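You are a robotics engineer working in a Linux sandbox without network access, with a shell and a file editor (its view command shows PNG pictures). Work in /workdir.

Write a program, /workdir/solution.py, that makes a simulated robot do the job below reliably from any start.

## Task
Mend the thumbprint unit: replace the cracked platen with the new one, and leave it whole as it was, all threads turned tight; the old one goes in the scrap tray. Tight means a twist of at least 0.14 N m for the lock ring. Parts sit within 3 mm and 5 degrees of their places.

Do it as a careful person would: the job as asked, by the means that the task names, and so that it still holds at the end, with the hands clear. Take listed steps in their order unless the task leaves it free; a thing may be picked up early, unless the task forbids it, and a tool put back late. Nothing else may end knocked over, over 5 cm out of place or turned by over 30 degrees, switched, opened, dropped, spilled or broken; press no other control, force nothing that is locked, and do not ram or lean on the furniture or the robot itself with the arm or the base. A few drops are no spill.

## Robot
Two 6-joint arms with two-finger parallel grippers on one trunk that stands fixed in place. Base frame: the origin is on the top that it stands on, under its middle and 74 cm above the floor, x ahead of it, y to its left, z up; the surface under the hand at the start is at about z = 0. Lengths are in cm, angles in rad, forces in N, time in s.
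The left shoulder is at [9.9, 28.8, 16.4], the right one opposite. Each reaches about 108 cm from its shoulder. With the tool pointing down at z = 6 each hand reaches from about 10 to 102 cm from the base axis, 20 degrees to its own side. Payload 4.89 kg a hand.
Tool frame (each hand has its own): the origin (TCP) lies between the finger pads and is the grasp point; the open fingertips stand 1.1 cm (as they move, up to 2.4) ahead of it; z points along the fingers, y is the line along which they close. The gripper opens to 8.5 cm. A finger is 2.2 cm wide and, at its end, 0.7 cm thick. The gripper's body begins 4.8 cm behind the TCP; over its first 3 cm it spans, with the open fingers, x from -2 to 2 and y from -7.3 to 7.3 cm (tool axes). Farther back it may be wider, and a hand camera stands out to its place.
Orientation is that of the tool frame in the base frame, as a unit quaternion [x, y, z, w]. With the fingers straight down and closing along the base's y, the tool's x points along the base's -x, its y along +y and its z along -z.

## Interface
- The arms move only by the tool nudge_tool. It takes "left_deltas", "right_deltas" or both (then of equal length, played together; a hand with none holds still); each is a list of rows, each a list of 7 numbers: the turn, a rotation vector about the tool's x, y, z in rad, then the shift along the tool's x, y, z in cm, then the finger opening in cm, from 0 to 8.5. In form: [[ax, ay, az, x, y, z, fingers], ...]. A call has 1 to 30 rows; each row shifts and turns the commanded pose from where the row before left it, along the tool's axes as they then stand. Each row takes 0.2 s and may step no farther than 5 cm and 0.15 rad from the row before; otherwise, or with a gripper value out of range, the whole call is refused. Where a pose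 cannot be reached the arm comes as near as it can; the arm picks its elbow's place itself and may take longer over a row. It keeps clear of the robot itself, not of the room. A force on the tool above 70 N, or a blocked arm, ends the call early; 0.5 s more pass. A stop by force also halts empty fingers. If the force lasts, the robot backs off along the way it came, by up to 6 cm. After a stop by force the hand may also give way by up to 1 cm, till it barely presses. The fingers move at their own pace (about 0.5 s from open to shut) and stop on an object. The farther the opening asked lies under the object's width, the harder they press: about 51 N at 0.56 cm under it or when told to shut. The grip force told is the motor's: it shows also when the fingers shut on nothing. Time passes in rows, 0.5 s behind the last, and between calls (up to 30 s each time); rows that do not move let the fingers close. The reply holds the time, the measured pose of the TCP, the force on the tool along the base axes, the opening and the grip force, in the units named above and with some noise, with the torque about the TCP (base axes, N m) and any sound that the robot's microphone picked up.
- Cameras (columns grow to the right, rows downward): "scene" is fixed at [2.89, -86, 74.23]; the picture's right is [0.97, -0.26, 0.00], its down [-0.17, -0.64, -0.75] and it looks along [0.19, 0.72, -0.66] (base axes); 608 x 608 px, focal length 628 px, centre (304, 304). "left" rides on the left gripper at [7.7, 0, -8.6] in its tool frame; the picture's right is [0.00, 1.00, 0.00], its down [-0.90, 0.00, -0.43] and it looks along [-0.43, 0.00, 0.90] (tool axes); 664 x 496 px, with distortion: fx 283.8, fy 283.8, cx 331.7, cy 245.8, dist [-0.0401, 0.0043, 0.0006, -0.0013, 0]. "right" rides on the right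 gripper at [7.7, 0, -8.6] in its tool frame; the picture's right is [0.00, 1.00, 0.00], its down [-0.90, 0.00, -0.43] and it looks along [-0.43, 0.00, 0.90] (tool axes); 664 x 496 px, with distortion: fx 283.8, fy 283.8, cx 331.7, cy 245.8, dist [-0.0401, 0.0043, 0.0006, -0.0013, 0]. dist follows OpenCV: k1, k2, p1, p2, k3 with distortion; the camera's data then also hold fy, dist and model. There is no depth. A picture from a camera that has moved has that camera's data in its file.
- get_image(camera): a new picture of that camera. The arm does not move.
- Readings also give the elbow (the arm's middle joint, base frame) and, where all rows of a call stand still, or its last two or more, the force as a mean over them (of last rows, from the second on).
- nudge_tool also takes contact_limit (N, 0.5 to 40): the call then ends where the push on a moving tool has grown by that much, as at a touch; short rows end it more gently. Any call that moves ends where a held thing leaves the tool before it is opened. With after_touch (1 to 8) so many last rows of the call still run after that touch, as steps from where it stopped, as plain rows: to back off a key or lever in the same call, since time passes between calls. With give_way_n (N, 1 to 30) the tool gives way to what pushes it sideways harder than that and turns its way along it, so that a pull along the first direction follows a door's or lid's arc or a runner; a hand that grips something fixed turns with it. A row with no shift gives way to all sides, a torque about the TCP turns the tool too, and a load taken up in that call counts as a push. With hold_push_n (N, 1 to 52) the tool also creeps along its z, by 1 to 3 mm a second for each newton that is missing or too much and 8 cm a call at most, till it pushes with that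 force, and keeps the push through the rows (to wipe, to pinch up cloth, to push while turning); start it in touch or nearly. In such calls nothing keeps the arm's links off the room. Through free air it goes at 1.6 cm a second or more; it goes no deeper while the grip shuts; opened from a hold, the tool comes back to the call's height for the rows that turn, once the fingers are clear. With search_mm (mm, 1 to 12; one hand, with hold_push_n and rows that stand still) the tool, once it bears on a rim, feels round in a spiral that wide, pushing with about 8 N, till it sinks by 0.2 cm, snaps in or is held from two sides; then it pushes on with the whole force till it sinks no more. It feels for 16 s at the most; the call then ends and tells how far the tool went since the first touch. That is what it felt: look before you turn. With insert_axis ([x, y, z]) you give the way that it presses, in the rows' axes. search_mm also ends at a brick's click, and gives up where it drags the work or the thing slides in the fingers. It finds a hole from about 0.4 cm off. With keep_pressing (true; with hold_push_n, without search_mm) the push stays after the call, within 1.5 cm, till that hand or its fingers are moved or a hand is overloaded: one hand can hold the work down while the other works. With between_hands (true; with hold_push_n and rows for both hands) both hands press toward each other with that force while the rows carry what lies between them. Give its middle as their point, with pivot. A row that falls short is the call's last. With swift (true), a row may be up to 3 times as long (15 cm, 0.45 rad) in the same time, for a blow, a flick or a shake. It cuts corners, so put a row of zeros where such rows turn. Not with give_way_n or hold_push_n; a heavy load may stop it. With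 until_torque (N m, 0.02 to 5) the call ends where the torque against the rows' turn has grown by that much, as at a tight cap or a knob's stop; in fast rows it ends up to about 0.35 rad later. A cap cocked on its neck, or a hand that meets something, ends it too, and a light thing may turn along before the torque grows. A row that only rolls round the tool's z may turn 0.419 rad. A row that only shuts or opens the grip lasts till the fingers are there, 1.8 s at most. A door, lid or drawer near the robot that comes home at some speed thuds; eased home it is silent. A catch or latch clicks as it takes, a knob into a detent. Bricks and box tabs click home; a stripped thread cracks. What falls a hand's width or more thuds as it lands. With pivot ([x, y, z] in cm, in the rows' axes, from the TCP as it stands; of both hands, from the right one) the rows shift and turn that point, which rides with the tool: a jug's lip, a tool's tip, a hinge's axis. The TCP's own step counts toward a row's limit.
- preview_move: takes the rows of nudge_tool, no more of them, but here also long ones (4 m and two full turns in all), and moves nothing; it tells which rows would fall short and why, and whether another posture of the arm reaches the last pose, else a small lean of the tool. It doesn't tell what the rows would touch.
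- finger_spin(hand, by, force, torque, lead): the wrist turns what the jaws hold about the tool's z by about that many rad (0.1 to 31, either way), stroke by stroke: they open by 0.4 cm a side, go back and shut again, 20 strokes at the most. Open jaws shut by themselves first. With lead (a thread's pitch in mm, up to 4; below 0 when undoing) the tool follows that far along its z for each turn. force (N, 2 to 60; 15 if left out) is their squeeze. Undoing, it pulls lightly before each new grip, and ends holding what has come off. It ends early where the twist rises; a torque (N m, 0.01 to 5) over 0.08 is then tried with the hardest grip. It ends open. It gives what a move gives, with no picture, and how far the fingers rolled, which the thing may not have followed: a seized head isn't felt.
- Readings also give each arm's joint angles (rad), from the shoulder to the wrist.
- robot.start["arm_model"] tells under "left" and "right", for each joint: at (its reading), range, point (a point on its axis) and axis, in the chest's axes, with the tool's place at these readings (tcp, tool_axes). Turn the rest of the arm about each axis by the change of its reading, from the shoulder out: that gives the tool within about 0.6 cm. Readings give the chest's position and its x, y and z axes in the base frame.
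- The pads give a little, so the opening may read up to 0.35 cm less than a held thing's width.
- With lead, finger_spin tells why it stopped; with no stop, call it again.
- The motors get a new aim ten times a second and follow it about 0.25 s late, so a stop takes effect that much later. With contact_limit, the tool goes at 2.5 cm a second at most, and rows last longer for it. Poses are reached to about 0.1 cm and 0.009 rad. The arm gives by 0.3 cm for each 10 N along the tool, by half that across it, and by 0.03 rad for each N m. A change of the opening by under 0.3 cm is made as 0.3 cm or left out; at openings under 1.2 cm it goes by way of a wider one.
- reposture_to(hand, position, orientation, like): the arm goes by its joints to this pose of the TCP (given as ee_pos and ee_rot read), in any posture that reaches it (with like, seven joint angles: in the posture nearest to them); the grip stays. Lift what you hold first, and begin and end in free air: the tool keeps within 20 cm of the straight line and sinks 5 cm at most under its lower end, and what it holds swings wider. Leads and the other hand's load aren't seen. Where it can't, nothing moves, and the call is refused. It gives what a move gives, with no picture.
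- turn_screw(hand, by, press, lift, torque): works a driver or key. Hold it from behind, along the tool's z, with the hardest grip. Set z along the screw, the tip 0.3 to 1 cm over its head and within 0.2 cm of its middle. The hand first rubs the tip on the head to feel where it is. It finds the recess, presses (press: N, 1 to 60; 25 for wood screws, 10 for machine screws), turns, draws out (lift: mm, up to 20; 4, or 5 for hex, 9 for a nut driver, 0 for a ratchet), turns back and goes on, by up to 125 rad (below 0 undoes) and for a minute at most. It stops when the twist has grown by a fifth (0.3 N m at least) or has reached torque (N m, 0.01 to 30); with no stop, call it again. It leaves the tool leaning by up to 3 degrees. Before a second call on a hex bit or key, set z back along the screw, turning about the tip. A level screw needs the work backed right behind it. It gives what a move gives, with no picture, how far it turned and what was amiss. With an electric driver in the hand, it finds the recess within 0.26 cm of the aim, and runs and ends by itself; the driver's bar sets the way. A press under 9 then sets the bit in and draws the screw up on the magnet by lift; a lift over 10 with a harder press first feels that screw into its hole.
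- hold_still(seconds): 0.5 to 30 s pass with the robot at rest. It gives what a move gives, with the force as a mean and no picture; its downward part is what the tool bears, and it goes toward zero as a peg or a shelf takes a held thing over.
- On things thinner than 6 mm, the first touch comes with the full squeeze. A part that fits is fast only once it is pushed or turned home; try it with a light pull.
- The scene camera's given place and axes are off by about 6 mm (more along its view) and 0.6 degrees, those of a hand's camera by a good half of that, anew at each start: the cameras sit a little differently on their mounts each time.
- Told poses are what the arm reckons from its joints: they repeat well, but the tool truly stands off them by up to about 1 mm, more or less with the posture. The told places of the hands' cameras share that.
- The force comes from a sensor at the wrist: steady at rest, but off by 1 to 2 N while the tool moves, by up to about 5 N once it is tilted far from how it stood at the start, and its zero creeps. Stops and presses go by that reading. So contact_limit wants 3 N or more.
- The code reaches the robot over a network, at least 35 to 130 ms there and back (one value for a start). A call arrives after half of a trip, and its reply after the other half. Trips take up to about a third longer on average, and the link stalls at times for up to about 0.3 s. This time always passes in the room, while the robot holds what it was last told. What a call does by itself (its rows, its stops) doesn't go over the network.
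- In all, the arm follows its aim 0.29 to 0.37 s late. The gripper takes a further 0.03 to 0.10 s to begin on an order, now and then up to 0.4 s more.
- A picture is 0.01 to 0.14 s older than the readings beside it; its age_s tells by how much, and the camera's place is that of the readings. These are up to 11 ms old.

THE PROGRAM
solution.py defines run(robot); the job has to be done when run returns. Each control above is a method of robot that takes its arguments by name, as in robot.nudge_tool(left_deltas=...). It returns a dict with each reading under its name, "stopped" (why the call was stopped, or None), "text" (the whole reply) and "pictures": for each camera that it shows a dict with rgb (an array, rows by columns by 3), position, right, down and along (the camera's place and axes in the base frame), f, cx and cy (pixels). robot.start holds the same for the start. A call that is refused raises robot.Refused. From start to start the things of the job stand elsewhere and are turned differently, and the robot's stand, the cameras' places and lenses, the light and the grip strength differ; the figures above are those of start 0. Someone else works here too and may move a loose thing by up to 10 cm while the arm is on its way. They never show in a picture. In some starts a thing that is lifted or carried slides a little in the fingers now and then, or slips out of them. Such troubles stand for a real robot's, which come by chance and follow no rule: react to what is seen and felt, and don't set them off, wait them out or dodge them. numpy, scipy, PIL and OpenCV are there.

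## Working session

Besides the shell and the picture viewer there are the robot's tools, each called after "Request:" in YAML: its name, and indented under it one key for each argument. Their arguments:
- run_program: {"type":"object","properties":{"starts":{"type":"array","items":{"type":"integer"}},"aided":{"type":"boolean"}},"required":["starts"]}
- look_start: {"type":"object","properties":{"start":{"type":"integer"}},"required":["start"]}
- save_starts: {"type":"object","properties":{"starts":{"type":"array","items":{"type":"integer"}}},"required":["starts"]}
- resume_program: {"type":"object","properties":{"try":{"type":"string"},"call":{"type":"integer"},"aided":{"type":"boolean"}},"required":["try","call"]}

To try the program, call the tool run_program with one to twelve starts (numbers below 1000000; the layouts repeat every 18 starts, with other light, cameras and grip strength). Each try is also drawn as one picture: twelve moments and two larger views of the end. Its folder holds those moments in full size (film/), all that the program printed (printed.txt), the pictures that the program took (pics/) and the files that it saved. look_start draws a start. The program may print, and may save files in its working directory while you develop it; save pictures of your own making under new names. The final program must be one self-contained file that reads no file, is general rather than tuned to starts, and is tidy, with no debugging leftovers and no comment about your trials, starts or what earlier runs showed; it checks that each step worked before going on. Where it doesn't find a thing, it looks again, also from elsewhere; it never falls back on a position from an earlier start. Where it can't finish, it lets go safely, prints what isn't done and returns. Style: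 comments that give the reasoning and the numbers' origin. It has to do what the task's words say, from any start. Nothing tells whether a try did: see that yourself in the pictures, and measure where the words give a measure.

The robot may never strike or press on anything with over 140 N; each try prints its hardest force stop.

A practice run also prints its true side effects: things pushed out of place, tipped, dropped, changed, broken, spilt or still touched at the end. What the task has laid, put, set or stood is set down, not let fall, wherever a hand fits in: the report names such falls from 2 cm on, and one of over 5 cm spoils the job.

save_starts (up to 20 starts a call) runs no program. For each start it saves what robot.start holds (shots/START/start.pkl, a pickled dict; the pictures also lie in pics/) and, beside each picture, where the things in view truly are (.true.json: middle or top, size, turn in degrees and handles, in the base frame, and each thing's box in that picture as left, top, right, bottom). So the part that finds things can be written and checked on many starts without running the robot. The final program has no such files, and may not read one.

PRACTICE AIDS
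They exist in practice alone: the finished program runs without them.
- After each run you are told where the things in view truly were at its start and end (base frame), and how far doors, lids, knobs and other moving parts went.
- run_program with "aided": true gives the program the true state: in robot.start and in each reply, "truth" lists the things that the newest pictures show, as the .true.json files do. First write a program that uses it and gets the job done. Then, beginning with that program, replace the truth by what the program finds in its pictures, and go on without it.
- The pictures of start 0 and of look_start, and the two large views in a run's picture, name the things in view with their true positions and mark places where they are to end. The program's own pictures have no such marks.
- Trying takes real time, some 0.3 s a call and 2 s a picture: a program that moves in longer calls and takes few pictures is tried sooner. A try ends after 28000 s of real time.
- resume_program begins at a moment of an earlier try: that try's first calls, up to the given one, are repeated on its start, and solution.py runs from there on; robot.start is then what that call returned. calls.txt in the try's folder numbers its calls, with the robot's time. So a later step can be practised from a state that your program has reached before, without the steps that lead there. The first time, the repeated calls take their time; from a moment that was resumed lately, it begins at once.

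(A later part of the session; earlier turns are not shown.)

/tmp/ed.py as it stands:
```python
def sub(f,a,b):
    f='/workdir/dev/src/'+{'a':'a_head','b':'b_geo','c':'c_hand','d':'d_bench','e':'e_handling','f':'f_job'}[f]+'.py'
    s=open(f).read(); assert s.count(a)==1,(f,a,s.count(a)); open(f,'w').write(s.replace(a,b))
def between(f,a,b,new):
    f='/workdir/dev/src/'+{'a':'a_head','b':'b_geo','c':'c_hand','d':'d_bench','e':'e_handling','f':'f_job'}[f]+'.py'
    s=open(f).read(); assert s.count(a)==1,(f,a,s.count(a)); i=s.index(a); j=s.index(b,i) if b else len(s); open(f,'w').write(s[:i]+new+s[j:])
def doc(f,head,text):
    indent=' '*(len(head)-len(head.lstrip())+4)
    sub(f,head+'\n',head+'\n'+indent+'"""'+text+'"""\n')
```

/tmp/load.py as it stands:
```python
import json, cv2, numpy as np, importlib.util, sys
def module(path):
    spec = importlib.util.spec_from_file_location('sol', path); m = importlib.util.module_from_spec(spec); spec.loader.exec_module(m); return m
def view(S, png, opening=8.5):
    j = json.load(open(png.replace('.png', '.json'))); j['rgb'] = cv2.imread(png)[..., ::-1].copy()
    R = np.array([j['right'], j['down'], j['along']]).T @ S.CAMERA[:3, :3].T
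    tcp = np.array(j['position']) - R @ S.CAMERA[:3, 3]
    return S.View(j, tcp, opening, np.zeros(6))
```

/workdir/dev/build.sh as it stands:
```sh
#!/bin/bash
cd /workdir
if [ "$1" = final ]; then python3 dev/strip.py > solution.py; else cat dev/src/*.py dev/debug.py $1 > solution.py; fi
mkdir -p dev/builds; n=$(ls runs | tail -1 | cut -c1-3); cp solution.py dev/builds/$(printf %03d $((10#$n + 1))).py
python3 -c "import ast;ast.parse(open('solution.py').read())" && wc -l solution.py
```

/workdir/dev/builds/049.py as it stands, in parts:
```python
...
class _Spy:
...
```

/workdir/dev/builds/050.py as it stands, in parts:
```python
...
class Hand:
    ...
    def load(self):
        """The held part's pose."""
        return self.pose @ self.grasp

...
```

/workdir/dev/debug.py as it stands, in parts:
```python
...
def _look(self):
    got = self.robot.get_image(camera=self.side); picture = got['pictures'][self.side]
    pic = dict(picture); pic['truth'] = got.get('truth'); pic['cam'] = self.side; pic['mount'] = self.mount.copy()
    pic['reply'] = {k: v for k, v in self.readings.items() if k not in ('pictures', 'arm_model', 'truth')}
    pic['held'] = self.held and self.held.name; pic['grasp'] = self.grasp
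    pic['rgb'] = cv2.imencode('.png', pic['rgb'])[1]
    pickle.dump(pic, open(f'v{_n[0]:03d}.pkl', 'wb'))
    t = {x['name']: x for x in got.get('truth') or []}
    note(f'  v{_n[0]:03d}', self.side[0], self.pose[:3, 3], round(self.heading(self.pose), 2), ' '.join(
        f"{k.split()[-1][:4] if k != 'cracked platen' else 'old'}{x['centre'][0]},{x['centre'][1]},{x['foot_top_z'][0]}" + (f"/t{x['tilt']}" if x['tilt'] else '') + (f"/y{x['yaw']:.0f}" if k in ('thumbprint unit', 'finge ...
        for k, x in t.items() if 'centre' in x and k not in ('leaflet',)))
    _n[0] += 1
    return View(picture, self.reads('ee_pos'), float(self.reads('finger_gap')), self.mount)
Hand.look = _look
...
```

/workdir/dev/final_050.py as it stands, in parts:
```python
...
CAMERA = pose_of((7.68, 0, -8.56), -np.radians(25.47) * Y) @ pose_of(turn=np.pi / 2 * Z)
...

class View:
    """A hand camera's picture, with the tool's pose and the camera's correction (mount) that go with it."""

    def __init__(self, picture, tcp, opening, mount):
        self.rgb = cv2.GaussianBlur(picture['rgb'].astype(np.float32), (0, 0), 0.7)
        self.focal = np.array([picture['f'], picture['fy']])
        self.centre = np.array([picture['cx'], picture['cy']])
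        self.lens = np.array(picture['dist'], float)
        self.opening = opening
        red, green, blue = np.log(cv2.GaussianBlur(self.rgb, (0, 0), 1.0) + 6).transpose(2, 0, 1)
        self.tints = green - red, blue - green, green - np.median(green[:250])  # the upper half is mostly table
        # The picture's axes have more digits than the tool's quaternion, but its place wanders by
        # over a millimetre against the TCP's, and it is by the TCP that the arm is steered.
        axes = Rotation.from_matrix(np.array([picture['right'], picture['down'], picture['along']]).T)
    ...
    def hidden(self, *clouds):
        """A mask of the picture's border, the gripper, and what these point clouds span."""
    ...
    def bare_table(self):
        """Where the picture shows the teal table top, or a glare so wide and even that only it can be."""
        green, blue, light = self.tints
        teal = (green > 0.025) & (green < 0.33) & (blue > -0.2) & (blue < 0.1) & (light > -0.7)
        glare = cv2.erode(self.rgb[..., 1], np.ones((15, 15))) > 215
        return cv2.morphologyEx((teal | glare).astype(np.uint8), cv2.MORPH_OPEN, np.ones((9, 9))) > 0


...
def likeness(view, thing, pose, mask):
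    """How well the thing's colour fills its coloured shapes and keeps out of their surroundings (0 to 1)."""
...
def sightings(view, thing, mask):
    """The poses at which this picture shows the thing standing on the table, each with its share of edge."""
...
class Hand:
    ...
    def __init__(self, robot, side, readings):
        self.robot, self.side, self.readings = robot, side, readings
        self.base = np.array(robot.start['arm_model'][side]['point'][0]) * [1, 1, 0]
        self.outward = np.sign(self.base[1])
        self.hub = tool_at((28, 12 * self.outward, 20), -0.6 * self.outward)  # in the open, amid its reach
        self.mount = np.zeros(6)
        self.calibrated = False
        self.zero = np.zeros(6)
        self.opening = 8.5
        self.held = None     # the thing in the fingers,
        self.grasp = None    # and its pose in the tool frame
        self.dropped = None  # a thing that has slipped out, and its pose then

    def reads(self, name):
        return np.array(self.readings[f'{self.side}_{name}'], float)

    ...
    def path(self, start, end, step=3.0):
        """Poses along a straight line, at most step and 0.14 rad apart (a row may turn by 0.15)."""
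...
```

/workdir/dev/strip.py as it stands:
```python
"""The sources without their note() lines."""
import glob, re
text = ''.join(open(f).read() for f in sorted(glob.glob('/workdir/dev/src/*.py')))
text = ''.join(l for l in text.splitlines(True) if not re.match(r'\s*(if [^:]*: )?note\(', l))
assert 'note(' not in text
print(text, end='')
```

```bash
cd /workdir && cat > /tmp/casts.py <<'E'
import glob, cv2, numpy as np, os, json, re
out = {}
for d in sorted(glob.glob('runs/*_start*')):
    s = int(d.split('start')[1])
    for side in ('left', 'right'):
        if (s, side) in out: continue
        fs = sorted(glob.glob(f'{d}/pics/*_{side}.png'))
        if len(fs) < 3: continue
        v = []
        for f in fs[1:3]:
            j = json.load(open(f.replace('.png', '.json')))
            if abs(j['position'][2] - 42.6) > 1: continue
            r, g, b = np.log(cv2.GaussianBlur(cv2.imread(f)[..., ::-1].astype(np.float32), (0, 0), 1.2) + 6).transpose(2, 0, 1)
            v.append([np.median((g - r)[:250]), np.median((b - g)[:250]), np.exp(np.median(g[:250])) - 6])
        if len(v) == 2: out[s, side] = np.mean(v, 0)
a = np.array(list(out.values())); print(len(a))
print('pct', np.percentile(a, [0, 1, 5, 25, 50, 75, 95, 99, 100], axis=0).round(3))
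for k in sorted(out, key=lambda k: out[k][0])[:8]: print(k, out[k].round(3))
for k in sorted(out, key=lambda k: -out[k][0])[:4]: print(k, out[k].round(3))
for k in sorted(out, key=lambda k: out[k][1])[:5]: print(k, out[k].round(3))
for k in sorted(out, key=lambda k: -out[k][1])[:5]: print(k, out[k].round(3))
print('std', a.std(0), np.corrcoef(a.T).round(2))
E
python3 /tmp/casts.py
```

```text
210
pct [[-2.00000e-03 -1.20000e-01  9.93660e+01]
 [ 2.70000e-02 -1.11000e-01  1.18314e+02]
 [ 7.50000e-02 -9.30000e-02  1.27594e+02]
 [ 1.04000e-01 -6.90000e-02  1.39167e+02]
 [ 1.23000e-01 -5.60000e-02  1.50011e+02]
 [ 1.43000e-01 -3.40000e-02  1.61826e+02]
 [ 1.76000e-01 -3.00000e-03  1.86199e+02]
 [ 1.95000e-01  1.30000e-02  2.08563e+02]
 [ 2.29000e-01  2.00000e-02  2.29466e+02]]
(220, 'right') [-2.00000e-03 -1.12000e-01  1.48289e+02]
(1, 'right') [ 1.80000e-02 -6.10000e-02  2.29466e+02]
(107, 'right') [ 2.40000e-02 -9.00000e-02  1.36145e+02]
(157, 'right') [ 5.2000e-02 -8.6000e-02  1.4238e+02]
(109, 'right') [ 6.00000e-02 -7.10000e-02  1.49197e+02]
(17, 'right') [ 6.40000e-02 -8.00000e-02  1.46905e+02]
(7, 'left') [ 6.60000e-02 -5.70000e-02  1.50849e+02]
(109, 'left') [ 6.60000e-02 -6.60000e-02  1.39361e+02]
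(124, 'left') [2.29000e-01 1.40000e-02 1.38445e+02]
(103, 'left') [ 2.03000e-01 -1.20000e-02  1.62195e+02]
(103, 'right') [ 1.95000e-01 -3.00000e-03  1.44667e+02]
(117, 'left') [ 1.9200e-01 -3.4000e-02  1.5355e+02]
(155, 'right') [ 8.50000e-02 -1.20000e-01  1.31233e+02]
(162, 'right') [ 1.04000e-01 -1.20000e-01  1.54995e+02]
(220, 'right') [-2.00000e-03 -1.12000e-01  1.48289e+02]
(105, 'left') [ 8.6000e-02 -1.0500e-01  1.4722e+02]
(214, 'right') [ 1.02000e-01 -1.00000e-01  1.30397e+02]
(138, 'left') [1.68000e-01 2.00000e-02 1.60635e+02]
(216, 'left') [1.88000e-01 2.00000e-02 1.82189e+02]
(124, 'left') [2.29000e-01 1.40000e-02 1.38445e+02]
(138, 'right') [1.5300e-01 7.0000e-03 1.5585e+02]
(153, 'right') [1.76000e-01 6.00000e-03 1.69952e+02]
std [ 0.03253984  0.02727407 18.674395  ] [[1.   0.62 0.02]
 [0.62 1.   0.2 ]
 [0.02 0.2  1.  ]]
```

```bash
cd /workdir && cp -r dev/src dev/old/src_050 && python3 - <<'E'
import sys; sys.path.insert(0,'/tmp')
from ed import *
sub('b','''class View:
    """A hand camera's picture, with the tool's pose and the camera's correction (mount) that go with it."""

    def __init__(self, picture, tcp, opening, mount):
        self.rgb = cv2.GaussianBlur(picture['rgb'].astype(np.float32), (0, 0), 0.7)
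''','''def white_balance(rgb):
    """The gains that take a camera's colour cast out, judged by the table, which fills most of the upper half.

    Without a cast, the table's red and blue are 0.88 and 0.95 of its green.
    """
    small = cv2.resize(rgb[:250].astype(np.float32) + 1, None, fx=0.2, fy=0.2, interpolation=cv2.INTER_AREA)
    return [0.88, 1, 0.95] / np.median(small / small[..., 1:2], axis=(0, 1))


class View:
    """A hand camera's picture, with the tool's pose and the camera's corrections (gains, mount) that go with it."""

    def __init__(self, picture, tcp, opening, gains, mount):
        self.rgb = cv2.GaussianBlur((picture['rgb'] * gains).astype(np.float32), (0, 0), 0.7)
''')
sub('c','''        self.mount = np.zeros(6)
''','''        self.mount = np.zeros(6)
        self.gains = []      # the white balance that each picture so far has asked for
''')
sub('c','''        return View(picture, self.reads('ee_pos'), float(self.reads('finger_gap')), self.mount)''',
'''        self.gains.append(white_balance(picture['rgb']))
        gains = np.median(self.gains, axis=0)  # a few pictures show little of the table
        return View(picture, self.reads('ee_pos'), float(self.reads('finger_gap')), gains, self.mount)''')
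s=open('dev/debug.py').read()
s=s.replace("""    return View(picture, self.reads('ee_pos'), float(self.reads('finger_gap')), self.mount)""","""    self.gains.append(white_balance(picture['rgb']))
    return View(picture, self.reads('ee_pos'), float(self.reads('finger_gap')), np.median(self.gains, axis=0), self.mount)""")
open('dev/debug.py','w').write(s)
E
python3 dev/strip.py > /tmp/new.py; nproc
cat > /tmp/cmp.py <<'E'
import sys; sys.path.insert(0,'/tmp')
import os; os.environ['OMP_NUM_THREADS']='1'; os.environ['OPENBLAS_NUM_THREADS']='1'
from load import *
import glob, pickle
from multiprocessing import Pool
cv2.setNumThreads(1)
O, N = module('/workdir/dev/final_050.py'), module('/tmp/new.py')
def one(d):
    res = []
    for side in ('left', 'right'):
        fs = sorted(glob.glob(f'{d}/pics/*_{side}.png'))[1:4]
        gains = []
        for f in fs:
            j = json.load(open(f.replace('.png', '.json'))); j['rgb'] = cv2.imread(f)[..., ::-1].copy()
            if j['position'][2] < 28: continue
            R = np.array([j['right'], j['down'], j['along']]).T @ O.CAMERA[:3, :3].T
            tcp = np.array(j['position']) - R @ O.CAMERA[:3, 3]
            gains.append(N.white_balance(j['rgb']))
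            row = []
            for S, v in ((O, O.View(j, tcp, 8.5, np.zeros(6))), (N, N.View(j, tcp, 8.5, np.median(gains, 0), np.zeros(6)))):
                m = v.hidden(); r = [v.bare_table()[:250].mean()]
                for t in (S.WHOLE, S.TRAY, S.NEW):
                    s = S.sightings(v, t, m)
                    r += [len(s), S.likeness(v, t, s[0][1], m) if s else np.nan]
                row.append(r)
            res.append((f, gains[-1], row))
    return res
if __name__ == '__main__':
    ds = {}
    for d in sorted(glob.glob('/workdir/runs/*_start*')):
        if int(d.split('/')[-1][:3]) >= 31 and len(glob.glob(d + '/pics/*.png')) > 12: ds[int(d.split('start')[1])] = d
    with Pool() as p: out = sum(p.map(one, list(ds.values())), [])
    pickle.dump(out, open('/tmp/cmp.pkl', 'wb'))
    a = np.array([r[2] for r in out], float); print(len(ds), 'starts', a.shape)
    for k, name in enumerate(('old', 'new')):
        print(name, 'bare pct', np.percentile(a[:, k, 0], [0, 1, 5, 50]).round(2))
        for i, t in enumerate(('unit', 'tray', 'new')):
            print('  ', t, 'found', (a[:, k, 1 + 2 * i] > 0).sum(), 'multi', (a[:, k, 1 + 2 * i] > 1).sum(), 'like', np.nanpercentile(a[:, k, 2 + 2 * i], [0, 1, 5, 50]).round(2))
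    for f, g, row in out:
        if any(row[0][i] != row[1][i] for i in (1, 3, 5)): print(f[14:], g.round(2), np.round(row, 2).tolist())
E
time python3 /tmp/cmp.py
```

```text
2
95 starts (541, 2, 7)
old bare pct [0.08 0.57 0.65 0.76]
   unit found 512 multi 5 like [0.25 0.3  0.46 0.74]
   tray found 535 multi 0 like [0.55 0.75 0.83 0.94]
   new found 439 multi 2 like [0.3  0.32 0.53 0.8 ]
new bare pct [0.61 0.63 0.66 0.76]
   unit found 521 multi 7 like [0.27 0.39 0.52 0.73]
   tray found 538 multi 0 like [0.57 0.68 0.84 0.94]
   new found 442 multi 2 like [0.26 0.31 0.52 0.81]
031_start0/pics/006_right.png [0.98 1.   1.05] [[0.83, 1.0, 0.85, 1.0, 0.81, 1.0, 0.75], [0.83, 1.0, 0.87, 1.0, 0.81, 2.0, 0.77]]
031_start1/pics/007_right.png [0.89 1.   1.01] [[0.75, 0.0, nan, 1.0, 0.96, 0.0, nan], [0.86, 1.0, 0.52, 1.0, 0.95, 0.0, nan]]
031_start1/pics/012_right.png [0.9  1.   1.01] [[0.71, 0.0, nan, 1.0, 0.85, 1.0, 0.58], [0.78, 1.0, 0.38, 1.0, 0.84, 1.0, 0.77]]
031_start11/pics/246_left.png [1.01 1.   1.01] [[0.87, 0.0, nan, 1.0, 0.97, 0.0, nan], [0.87, 1.0, 0.71, 1.0, 0.97, 0.0, nan]]
032_start3/pics/245_left.png [1.07 1.   0.95] [[0.88, 1.0, 0.79, 1.0, 0.96, 1.0, 0.74], [0.87, 0.0, nan, 1.0, 0.97, 1.0, 0.7]]
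032_start109/pics/012_right.png [0.94 1.   1.02] [[0.74, 0.0, nan, 1.0, 0.86, 1.0, 0.72], [0.78, 1.0, 0.43, 1.0, 0.86, 1.0, 0.84]]
033_start114/pics/012_right.png [0.99 1.   1.  ] [[0.78, 1.0, 0.75, 1.0, 0.96, 1.0, 0.69], [0.78, 2.0, 0.77, 1.0, 0.96, 1.0, 0.72]]
033_start117/pics/011_right.png [1.04 1.   1.  ] [[0.74, 1.0, 0.76, 1.0, 0.92, 0.0, nan], [0.74, 1.0, 0.73, 1.0, 0.92, 1.0, 0.83]]
048_start124/pics/020_right.png [1.05 1.   0.99] [[0.86, 1.0, 0.83, 1.0, 0.96, 0.0, nan], [0.85, 1.0, 0.76, 1.0, 0.97, 1.0, 0.54]]
035_start140/pics/012_right.png [1.06 1.   0.99] [[0.78, 2.0, 0.71, 1.0, 0.9, 1.0, 0.78], [0.76, 1.0, 0.62, 1.0, 0.9, 1.0, 0.68]]
035_start145/pics/011_left.png [1.02 1.   0.95] [[0.7, 1.0, 0.8, 1.0, 0.95, 1.0, 0.83], [0.7, 2.0, 0.8, 1.0, 0.96, 1.0, 0.88]]
036_start148/pics/006_right.png [1.03 1.   0.97] [[0.86, 1.0, 0.85, 1.0, 0.96, 1.0, 0.5], [0.85, 1.0, 0.7, 1.0, 0.96, 0.0, nan]]
036_start151/pics/008_right.png [1.04 1.   0.99] [[0.74, 1.0, 0.57, 1.0, 0.95, 2.0, 0.34], [0.71, 1.0, 0.56, 1.0, 0.95, 1.0, 0.27]]
036_start151/pics/013_right.png [1.04 1.   0.99] [[0.72, 1.0, 0.71, 1.0, 0.93, 0.0, nan], [0.71, 1.0, 0.62, 1.0, 0.93, 1.0, 0.7]]
036_start152/pics/011_left.png [1.03 1.   0.95] [[0.69, 1.0, 0.85, 1.0, 0.92, 1.0, 0.76], [0.69, 2.0, 0.83, 1.0, 0.93, 1.0, 0.82]]
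048_start155/pics/007_right.png [0.96 1.   1.08] [[0.86, 0.0, nan, 1.0, 0.95, 1.0, 0.82], [0.88, 1.0, 0.41, 1.0, 0.96, 1.0, 0.87]]
036_start158/pics/011_left.png [0.95 1.   1.02] [[0.64, 1.0, 0.81, 1.0, 0.97, 1.0, 0.75], [0.66, 2.0, 0.84, 1.0, 0.96, 1.0, 0.84]]
036_start158/pics/012_right.png [1.05 1.   0.94] [[0.76, 1.0, 0.79, 1.0, 0.87, 0.0, nan], [0.75, 1.0, 0.63, 1.0, 0.87, 1.0, 0.72]]
049_start160/pics/020_right.png [1. 1. 1.] [[0.86, 1.0, 0.64, 1.0, 0.97, 1.0, 0.76], [0.86, 1.0, 0.65, 1.0, 0.97, 0.0, nan]]
049_start164/pics/012_right.png [0.98 1.   1.05] [[0.76, 0.0, nan, 1.0, 0.9, 1.0, 0.74], [0.76, 1.0, 0.36, 1.0, 0.9, 1.0, 0.78]]
050_start214/pics/007_right.png [0.98 1.   1.05] [[0.88, 0.0, nan, 1.0, 0.88, 1.0, 0.85], [0.89, 1.0, 0.52, 1.0, 0.88, 1.0, 0.84]]
050_start218/pics/007_right.png [0.97 1.   1.04] [[0.75, 1.0, 0.29, 1.0, 0.94, 2.0, 0.54], [0.78, 1.0, 0.45, 1.0, 0.94, 3.0, 0.48]]
050_start220/pics/006_right.png [0.88 1.   1.07] [[0.08, 0.0, nan, 0.0, nan, 0.0, nan], [0.85, 1.0, 0.69, 1.0, 0.95, 0.0, nan]]
050_start220/pics/011_right.png [0.88 1.   1.06] [[0.15, 0.0, nan, 0.0, nan, 0.0, nan], [0.75, 1.0, 0.72, 1.0, 0.85, 1.0, 0.8]]
050_start220/pics/020_right.png [0.89 1.   1.07] [[0.12, 0.0, nan, 0.0, nan, 0.0, nan], [0.81, 1.0, 0.64, 1.0, 0.92, 0.0, nan]]
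050_start223/pics/011_left.png [0.98 1.   1.03] [[0.64, 2.0, 0.89, 1.0, 0.98, 1.0, 0.86], [0.65, 1.0, 0.89, 1.0, 0.97, 1.0, 0.88]]
real	7m42.238s
user	14m51.161s
sys	0m14.609s
```

```bash
cd /workdir && head -30 dev/inj2.py; cat dev/sum.sh; grep -h " see " runs/03[2-6]_start*/log.txt | sed 's/.* see //; s/\[[^]]*\]//' | awk '{n=$1; if($1=="finger"||$1=="lock"||$1=="new"||$1=="cracked"){n=$1; v=$4} else v=$3; if ($2=="with") {n="pair"; v=$7}; print n, v}' | sort -k1,1 -k2,2n | awk '{c[$1]++; if(c[$1]<=8) s[$1]=s[$1]" "$2} END{for(k in s) print k, c[k], s[k]}'
```

```text
# ===== practice: let a carried part go at random moments =====
import random
_seed = random.SystemRandom().randrange(10 ** 6); _rng = random.Random(_seed); _drops = [0]
_go = Hand.go
def _dropping_go(self, *targets, step=3.0):
    for target in targets:
        far = np.linalg.norm((target - self.pose)[:3, 3])
        if self.held and far > 3 and _drops[0] < 2 and _rng.random() < (0.2 if self.held is PAIR else 0.05):
            way = self.path(self.pose, target, 2.0)
            self.play(self.rows(way[:_rng.randrange(1, len(way)) + 1]))
            _drops[0] += 1
            note('INJECT drop', self.held.name, self.pose[:3, 3], _seed); print('drop', self.held.name, np.round(self.pose[:3, 3]))
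            self.robot.nudge_tool(**{f'{self.side}_deltas': [[0] * 6 + [self.held.width + 1.2]] * 3})
            self.play([STILL] * 3)
        _go(self, target, step=step)
Hand.go = _dropping_go
_flags = {k: _rng.random() < p for k, p in (('pull', 0.35), ('rock', 0.5), ('quit', 0.15))}
print('inject', [k for k in _flags if _flags[k]])
_pull = Job.pull_apart
def _pull_apart(self, pair):
    if _flags['pull']:
        _flags['pull'] = False
        raise Trouble('INJECT hand-over')
    _pull(self, pair)
Job.pull_apart = _pull_apart
_play = Hand.play; _rocks = [0]
def _lazy_play(self, rows, **options):
    if 'pivot' in options and _flags['rock'] and _rocks[0] < 2:
        _rocks[0] += 1
#!/bin/bash
for r in /workdir/runs/$1_start*; do echo "$(basename $r): $(grep 'lowered' $r/log.txt | awk '{printf "%s", $4=="new"?"P":$4=="seal"?"S":$4=="lock"?"R":"G"}') | $(grep 'felt' $r/log.txt | awk '{printf "%s ", $NF}')| $(grep ' home ' $r/log.txt | awk '{printf "%s ", $NF}')| $(grep twist $r/log.txt | tail -1 | awk '{print $5}') | pulls $(grep -c ' pull ' $r/log.txt) | $(grep SOUND $r/log.txt | awk '{printf "%s ", $5}')"; done
lock 119  0.06 0.07 0.07 1.15 1.15 1.17 1.18 1.18
finger 99  0.23 0.28 0.42 1.4 1.44 1.51 1.51 1.52
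new 131  0.09 0.77 1.49 1.57 1.59 1.59 1.59 1.6
pair 41  0.88 1.25 1.31 1.37 1.37 1.44 1.45 1.46
cracked 12  0.82 0.83 0.89 1.06 1.25 1.48 1.6 1.63
unit 1342  1.42 1.43 1.49 1.52 1.53 1.53 1.53 1.54
seal 98  0.1 0.11 0.2 0.24 0.49 1.13 1.14 1.15
```

```bash
cd /workdir && cat > dev/inj3.py <<'E'

# ===== practice: worse cameras than any seen so far =====
import random
_rng = random.Random(random.SystemRandom().randrange(10 ** 6))
_bad = {side: dict(r=round(np.exp(_rng.choice((-1, 1)) * _rng.uniform(0.06, 0.14)), 2), b=round(np.exp(_rng.choice((-1, 1)) * _rng.uniform(0.06, 0.14)), 2),
                   gain=_rng.choice((0.6, 0.7, 1.0, 1.25, 1.35)), blur=_rng.choice((0, 0.7, 1.0)), noise=_rng.choice((0, 3, 5))) for side in ('left', 'right')}
print('cameras', {k: tuple(map(float, v.values())) for k, v in _bad.items()})
_get = _Spy.__getattr__
def _degraded(s, name):
    call = _get(s, name)
    if name != 'get_image': return call
    def worse(**kw):
        got = call(**kw); p = got['pictures'][kw['camera']]; b = _bad[kw['camera']]
        rgb = p['rgb'].astype(np.float32) * np.float32([b['r'], 1, b['b']]) * b['gain']
        if b['blur']: rgb = cv2.GaussianBlur(rgb, (0, 0), b['blur'])
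        p['rgb'] = np.clip(rgb + np.random.normal(0, b['noise'] + 1e-6, rgb.shape), 0, 255).astype(np.uint8)
        return got
    return worse
_Spy.__getattr__ = _degraded
E
dev/build.sh dev/inj3.py
```

```text
1674 solution.py
```

Request:
run_program:
  starts: [166,167,168,169,170,171,172,173,174,175,176,177]
  aided: true

```text
start 166: the program ran to its end; ended at 851 s after 703 calls; force stops 0; side effects: none; picture: runs/051_start166/film.png
truly, at the start (base frame, cm): thumbprint unit middle [24.0, 1.8, 3.2], turned -72.0 degrees; platen middle [11.7, -16.5, 1.6], turned -145.0 degrees; lock ring middle [24.0, 1.8, 7.0], turned -72.0 degrees; finger guide middle [24.0, 1.8, 6.9], turned -72.0 degrees; cracked platen middle [24.0, 1.8, 7.1], turned -72.0 degrees; scrap tray top [27.0, 24.0, 0.4], turned -90.0 degrees; leaflet middle [53.1, -32.1, 13.3], turned -94.0 degrees; scrap tray middle [27.0, 24.0, 1.4], turned -90.0 degrees
truly, at the end (base frame, cm): thumbprint unit middle [23.9, 1.7, 3.2], turned -72.0 degrees; platen middle [24.0, 1.7, 7.1], turned -145.0 degrees; platen seal middle [24.0, 1.7, 7.7], turned 174.0 degrees; lock ring middle [23.9, 1.7, 7.0], turned -19.0 degrees; finger guide middle [23.9, 1.7, 6.9], turned -72.0 degrees; cracked platen middle [27.4, 23.3, 1.8], turned -102.0 degrees; scrap tray top [27.0, 24.0, 0.4], turned -90.0 degrees; leaflet middle [53.1, -32.1, 13.3], turned -94.0 degrees; scrap tray middle [27.0, 24.0, 1.4], turned -90.0 degrees
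cameras {'left': (1.12, 0.88, 0.6, 1.0, 0.0), 'right': (0.94, 0.91, 0.7, 0.7, 0.0)}
The unit is mended.
time 850.5 calls 703 pics 65

start 167: the program ran to its end; ended at 882 s after 689 calls; force stops 0; side effects: none; picture: runs/051_start167/film.png
truly, at the start (base frame, cm): thumbprint unit middle [21.6, 2.3, 3.2], turned -150.0 degrees; platen middle [21.1, -15.6, 1.6], turned 133.0 degrees; lock ring middle [21.6, 2.3, 7.0], turned -150.0 degrees; finger guide middle [21.6, 2.3, 6.9], turned -150.0 degrees; cracked platen middle [21.6, 2.3, 7.1], turned -150.0 degrees; scrap tray top [32.0, 24.0, 0.4], turned -90.0 degrees; leaflet middle [56.0, -33.8, 13.3], turned -102.0 degrees; scrap tray middle [32.0, 24.0, 1.4], turned -90.0 degrees
truly, at the end (base frame, cm): thumbprint unit middle [21.5, 2.2, 3.2], turned -150.0 degrees; platen middle [21.5, 2.1, 7.1], turned 143.0 degrees; lock ring middle [21.5, 2.2, 7.0], turned -114.0 degrees; finger guide middle [21.5, 2.2, 6.9], turned -150.0 degrees; cracked platen middle [32.1, 24.0, 1.8], turned -99.0 degrees; scrap tray top [32.0, 24.0, 0.4], turned -90.0 degrees; leaflet middle [56.0, -33.8, 13.3], turned -102.0 degrees; scrap tray middle [32.0, 24.0, 1.4], turned -90.0 degrees
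cameras {'left': (1.09, 1.12, 1.0, 1.0, 3.0), 'right': (1.15, 1.14, 1.0, 1.0, 3.0)}
The unit is mended.
time 881.6 calls 689 pics 66

start 168: the program ran to its end; ended at 859 s after 669 calls; force stops 0; side effects: none; picture: runs/051_start168/film.png
truly, at the start (base frame, cm): thumbprint unit middle [28.9, -5.0, 3.2], turned -95.0 degrees; platen middle [13.8, -11.8, 1.6], turned 175.0 degrees; lock ring middle [28.9, -5.0, 7.0], turned -95.0 degrees; finger guide middle [28.9, -5.0, 6.9], turned -95.0 degrees; cracked platen middle [28.9, -5.0, 7.1], turned -95.0 degrees; leaflet middle [44.9, -45.7, 13.3], turned -101.0 degrees
truly, at the end (base frame, cm): thumbprint unit middle [28.7, -5.2, 3.2], turned -96.0 degrees; platen middle [28.7, -5.2, 7.1], turned -170.0 degrees; lock ring middle [28.7, -5.2, 7.0], turned 4.0 degrees; finger guide middle [28.7, -5.2, 6.9], turned -96.0 degrees; cracked platen middle [21.6, 14.4, 1.8], turned -126.0 degrees; scrap tray top [22.0, 14.0, 0.4], turned -90.0 degrees; leaflet middle [44.9, -45.7, 13.3], turned -101.0 degrees
cameras {'left': (1.07, 1.08, 0.6, 0.0, 3.0), 'right': (0.94, 0.92, 1.35, 0.7, 3.0)}
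The unit is mended.
time 858.6 calls 669 pics 66

start 169: the program ran to its end; ended at 1551 s after 1242 calls; force stops 0; side effects: none; picture: runs/051_start169/film.png
truly, at the start (base frame, cm): thumbprint unit middle [9.9, -14.6, 3.2], turned -48.0 degrees; platen middle [28.2, -4.9, 1.6], turned -170.0 degrees; finger guide middle [9.9, -14.6, 6.9], turned -48.0 degrees; cracked platen middle [9.9, -14.6, 7.1], turned -48.0 degrees; scrap tray top [22.0, 14.0, 0.4], turned -90.0 degrees; leaflet middle [39.2, -36.5, 13.3], turned -106.0 degrees
truly, at the end (base frame, cm): thumbprint unit middle [9.8, -14.8, 3.2], turned -48.0 degrees; platen middle [9.8, -14.8, 7.1], turned -153.0 degrees; platen seal middle [9.8, -14.8, 7.7], turned 94.0 degrees; lock ring middle [9.8, -14.8, 7.0], turned 15.0 degrees; finger guide middle [9.8, -14.8, 6.9], turned -48.0 degrees; cracked platen middle [22.4, 13.9, 1.8], turned -125.0 degrees; scrap tray top [22.0, 14.0, 0.4], turned -90.0 degrees; leaflet middle [38.8, -37.0, 13.3], turned -106.0 degrees
cameras {'left': (1.07, 1.1, 0.6, 0.0, 3.0), 'right': (0.9, 1.1, 1.25, 0.7, 5.0)}
Trouble: the seal with the cracked platen slipped out of the fingers
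Trouble: the seal with the cracked platen slipped out of the fingers
The unit is mended.
time 1550.9 calls 1242 pics 157

start 170: the program ran to its end; ended at 920 s after 761 calls; force stops 0; side effects: none; picture: runs/051_start170/film.png
truly, at the start (base frame, cm): thumbprint unit middle [17.4, -5.8, 3.2], turned -73.0 degrees; platen middle [32.5, -3.1, 1.6], turned -110.0 degrees; lock ring middle [17.4, -5.8, 7.0], turned -73.0 degrees; finger guide middle [17.4, -5.8, 6.9], turned -73.0 degrees; cracked platen middle [17.4, -5.8, 7.1], turned -73.0 degrees; leaflet middle [41.8, -35.8, 13.3], turned -85.0 degrees
truly, at the end (base frame, cm): thumbprint unit middle [17.3, -6.0, 3.2], turned -73.0 degrees; platen middle [17.3, -6.0, 7.1], turned -121.0 degrees; platen seal middle [17.2, -5.9, 7.7], turned 130.0 degrees; lock ring middle [17.3, -6.0, 7.0], turned -20.0 degrees; finger guide middle [17.3, -6.0, 6.9], turned -73.0 degrees; cracked platen middle [26.8, 19.3, 1.8], turned -112.0 degrees; scrap tray top [27.0, 19.0, 0.4], turned -90.0 degrees; leaflet middle [42.8, -35.6, 13.3], turned -87.0 degrees; scrap tray middle [27.0, 19.0, 1.4], turned -90.0 degrees
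cameras {'left': (1.1, 0.93, 1.35, 1.0, 5.0), 'right': (0.92, 0.89, 1.25, 0.7, 0.0)}
Trouble: the seal did not come down on a free spot
Trouble: the seal is not where it was
The unit is mended.
time 919.9 calls 761 pics 77

start 171: the program ran to its end; ended at 1004 s after 791 calls; force stops 0; side effects: none; picture: runs/051_start171/film.png
truly, at the start (base frame, cm): thumbprint unit middle [20.0, 2.5, 3.2], turned -152.0 degrees; platen middle [20.4, -27.5, 1.6], turned 141.0 degrees; finger guide middle [20.0, 2.5, 6.9], turned -152.0 degrees; cracked platen middle [20.0, 2.5, 7.1], turned -152.0 degrees; scrap tray top [22.0, 24.0, 0.4], turned -90.0 degrees; leaflet middle [50.2, -36.8, 13.3], turned -92.0 degrees
truly, at the end (base frame, cm): thumbprint unit middle [20.0, 2.3, 3.2], turned -151.0 degrees; platen seal middle [20.0, 2.3, 7.7], turned 119.0 degrees; lock ring middle [20.0, 2.3, 7.0], turned -129.0 degrees; finger guide middle [20.0, 2.3, 6.9], turned -151.0 degrees; cracked platen middle [22.2, 22.1, 1.8], turned -14.0 degrees; scrap tray top [22.0, 24.0, 0.4], turned -90.0 degrees; leaflet middle [50.2, -36.8, 13.3], turned -92.0 degrees; scrap tray middle [22.0, 24.0, 1.4], turned -90.0 degrees
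cameras {'left': (1.08, 1.07, 0.6, 1.0, 5.0), 'right': (0.88, 0.92, 0.7, 0.7, 0.0)}
The unit is mended.
time 1003.5 calls 791 pics 72

start 172: the program ran to its end; ended at 896 s after 708 calls; force stops 0; side effects: none; picture: runs/051_start172/film.png
truly, at the start (base frame, cm): thumbprint unit middle [15.3, 15.0, 3.2], turned 110.0 degrees; platen middle [4.5, 8.9, 1.6], turned -3.0 degrees; finger guide middle [15.3, 15.0, 6.9], turned 110.0 degrees; cracked platen middle [15.3, 15.0, 7.1], turned 110.0 degrees; scrap tray top [22.6, -11.3, 0.4], turned 135.0 degrees; scrap tray middle [22.6, -11.3, 1.4], turned 135.0 degrees
truly, at the end (base frame, cm): thumbprint unit middle [15.2, 15.2, 3.2], turned 110.0 degrees; platen middle [15.2, 15.2, 7.1], turned -11.0 degrees; lock ring middle [15.2, 15.2, 7.0], turned 164.0 degrees; finger guide middle [15.2, 15.2, 6.9], turned 110.0 degrees; cracked platen middle [22.6, -11.0, 1.8], turned -50.0 degrees; scrap tray top [22.6, -11.3, 0.4], turned 135.0 degrees
cameras {'left': (1.07, 1.06, 1.0, 1.0, 5.0), 'right': (0.93, 0.88, 1.25, 0.7, 0.0)}
The unit is mended.
time 895.7 calls 708 pics 66

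start 173: the program ran to its end; ended at 943 s after 800 calls; force stops 0; side effects: none; picture: runs/051_start173/film.png
truly, at the start (base frame, cm): thumbprint unit middle [31.6, -13.3, 3.2], turned -69.0 degrees; lock ring middle [31.6, -13.3, 7.0], turned -69.0 degrees; finger guide middle [31.6, -13.3, 6.9], turned -69.0 degrees; cracked platen middle [31.6, -13.3, 7.1], turned -69.0 degrees; scrap tray top [27.0, 19.0, 0.4], turned -90.0 degrees; leaflet middle [53.7, -41.5, 13.3], turned -90.0 degrees; scrap tray middle [27.0, 19.0, 1.4], turned -90.0 degrees
truly, at the end (base frame, cm): thumbprint unit middle [31.4, -13.4, 3.2], turned -69.0 degrees; platen middle [31.5, -13.4, 7.1], turned 106.0 degrees; platen seal middle [31.4, -13.4, 7.7], turned -161.0 degrees; lock ring middle [31.4, -13.4, 7.0], turned 8.0 degrees; finger guide middle [31.4, -13.4, 6.9], turned -69.0 degrees; cracked platen middle [26.9, 19.3, 1.8], turned -113.0 degrees; scrap tray top [27.0, 19.0, 0.4], turned -90.0 degrees; leaflet middle [53.7, -41.5, 13.3], turned -90.0 degrees; scrap tray middle [27.0, 19.0, 1.4], turned -90.0 degrees
cameras {'left': (1.07, 0.94, 1.25, 0.0, 3.0), 'right': (1.1, 0.92, 0.7, 0.7, 0.0)}
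Trouble: the seal is not where it was
The unit is mended.
time 942.9 calls 800 pics 81

start 174: the program ran to its end; ended at 965 s after 750 calls; force stops 0; side effects: none; picture: runs/051_start174/film.png
truly, at the start (base frame, cm): thumbprint unit middle [13.4, 6.8, 3.2], turned -106.0 degrees; platen middle [28.7, 1.8, 1.6], turned 12.0 degrees; finger guide middle [13.4, 6.8, 6.9], turned -106.0 degrees; cracked platen middle [13.4, 6.8, 7.1], turned -106.0 degrees; scrap tray top [22.0, 29.0, 0.4], turned -90.0 degrees; scrap tray middle [22.0, 29.0, 1.4], turned -90.0 degrees; leaflet middle [42.7, -32.8, 13.3], turned -77.0 degrees
truly, at the end (base frame, cm): thumbprint unit middle [13.2, 6.6, 3.2], turned -107.0 degrees; platen middle [13.2, 6.6, 7.1], turned 18.0 degrees; platen seal middle [13.2, 6.7, 7.7], turned 140.0 degrees; finger guide middle [13.2, 6.6, 6.9], turned -107.0 degrees; cracked platen middle [21.7, 28.9, 1.8], turned 46.0 degrees; scrap tray top [22.0, 29.0, 0.4], turned -90.0 degrees; leaflet middle [42.7, -32.8, 13.3], turned -77.0 degrees; scrap tray middle [22.0, 29.0, 1.4], turned -90.0 degrees
cameras {'left': (0.89, 1.09, 0.6, 0.7, 3.0), 'right': (0.91, 1.11, 1.25, 1.0, 3.0)}
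The unit is mended.
time 965.2 calls 750 pics 66

start 175: the program ran to its end; ended at 871 s after 702 calls; force stops 0; side effects: none; picture: runs/051_start175/film.png
truly, at the start (base frame, cm): thumbprint unit middle [20.7, 3.1, 3.2], turned -68.0 degrees; platen middle [31.8, -26.2, 1.6], turned -120.0 degrees; lock ring middle [20.7, 3.1, 7.0], turned -68.0 degrees; finger guide middle [20.7, 3.1, 6.9], turned -68.0 degrees; cracked platen middle [20.7, 3.1, 7.1], turned -68.0 degrees; scrap tray top [32.0, 24.0, 0.4], turned -90.0 degrees; leaflet middle [49.8, -34.1, 13.3], turned -84.0 degrees; scrap tray middle [32.0, 24.0, 1.4], turned -90.0 degrees
truly, at the end (base frame, cm): thumbprint unit middle [20.6, 3.0, 3.2], turned -68.0 degrees; platen middle [20.5, 3.0, 7.1], turned -124.0 degrees; platen seal middle [20.6, 3.0, 7.7], turned 179.0 degrees; lock ring middle [20.6, 3.0, 7.0], turned -16.0 degrees; finger guide middle [20.6, 3.0, 6.9], turned -67.0 degrees; cracked platen middle [32.6, 23.6, 1.8], turned -100.0 degrees; scrap tray top [32.0, 24.0, 0.4], turned -90.0 degrees; leaflet middle [49.8, -34.1, 13.3], turned -84.0 degrees; scrap tray middle [32.0, 24.0, 1.4], turned -90.0 degrees
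cameras {'left': (0.87, 0.91, 1.25, 0.0, 3.0), 'right': (1.15, 1.09, 0.7, 0.0, 0.0)}
The unit is mended.
time 871.0 calls 702 pics 66

start 176: the program ran to its end; ended at 883 s after 680 calls; force stops 0; side effects: none; picture: runs/051_start176/film.png
truly, at the start (base frame, cm): thumbprint unit middle [14.7, -8.9, 3.2], turned -95.0 degrees; platen middle [27.7, -9.3, 1.6], turned 50.0 degrees; finger guide middle [14.7, -8.9, 6.9], turned -95.0 degrees; cracked platen middle [14.7, -8.9, 7.1], turned -95.0 degrees; scrap tray top [22.0, 14.0, 0.4], turned -90.0 degrees; leaflet middle [45.9, -43.6, 13.3], turned -104.0 degrees
truly, at the end (base frame, cm): thumbprint unit middle [14.6, -9.0, 3.2], turned -95.0 degrees; platen middle [14.6, -9.0, 7.1], turned 43.0 degrees; platen seal middle [14.5, -9.0, 7.7], turned 160.0 degrees; lock ring middle [14.6, -9.0, 7.0], turned -29.0 degrees; finger guide middle [14.6, -9.0, 6.9], turned -96.0 degrees; cracked platen middle [22.0, 14.0, 1.8], turned -126.0 degrees; scrap tray top [22.0, 14.0, 0.4], turned -90.0 degrees; leaflet middle [45.9, -43.6, 13.3], turned -104.0 degrees
cameras {'left': (0.89, 0.92, 1.25, 0.0, 0.0), 'right': (1.14, 0.91, 1.0, 1.0, 3.0)}
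The unit is mended.
time 882.8 calls 680 pics 65

start 177: the program ran to its end; ended at 1175 s after 920 calls; force stops 1, the hardest at 70 N; side effects: none; picture: runs/051_start177/film.png
truly, at the start (base frame, cm): thumbprint unit middle [22.5, 0.4, 3.2], turned -10.0 degrees; platen middle [15.4, -27.4, 1.6], turned 29.0 degrees; lock ring middle [22.5, 0.4, 7.0], turned -10.0 degrees; finger guide middle [22.5, 0.4, 6.9], turned -10.0 degrees; cracked platen middle [22.5, 0.4, 7.1], turned -10.0 degrees; scrap tray top [32.0, 24.0, 0.4], turned -90.0 degrees; leaflet middle [49.4, -32.2, 13.3], turned -104.0 degrees; scrap tray middle [32.0, 24.0, 1.4], turned -90.0 degrees
truly, at the end (base frame, cm): thumbprint unit middle [22.4, 0.3, 3.2], turned -10.0 degrees; platen middle [22.4, 0.3, 7.1], turned 64.0 degrees; platen seal middle [22.3, 0.3, 7.7], turned -122.0 degrees; lock ring middle [22.4, 0.3, 7.0], turned 40.0 degrees; finger guide middle [22.4, 0.3, 6.9], turned -10.0 degrees; cracked platen middle [32.0, 25.2, 1.8], turned -100.0 degrees; scrap tray top [32.0, 24.0, 0.4], turned -90.0 degrees; leaflet middle [49.4, -32.2, 13.3], turned -104.0 degrees; scrap tray middle [32.0, 24.0, 1.4], turned -90.0 degrees
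cameras {'left': (1.11, 1.11, 1.25, 0.0, 5.0), 'right': (0.91, 1.09, 0.7, 1.0, 5.0)}
Trouble: the finger guide sits +3 mm off its place
Trouble: the unit is not where it was
The unit is mended.
time 1174.7 calls 920 pics 84
```

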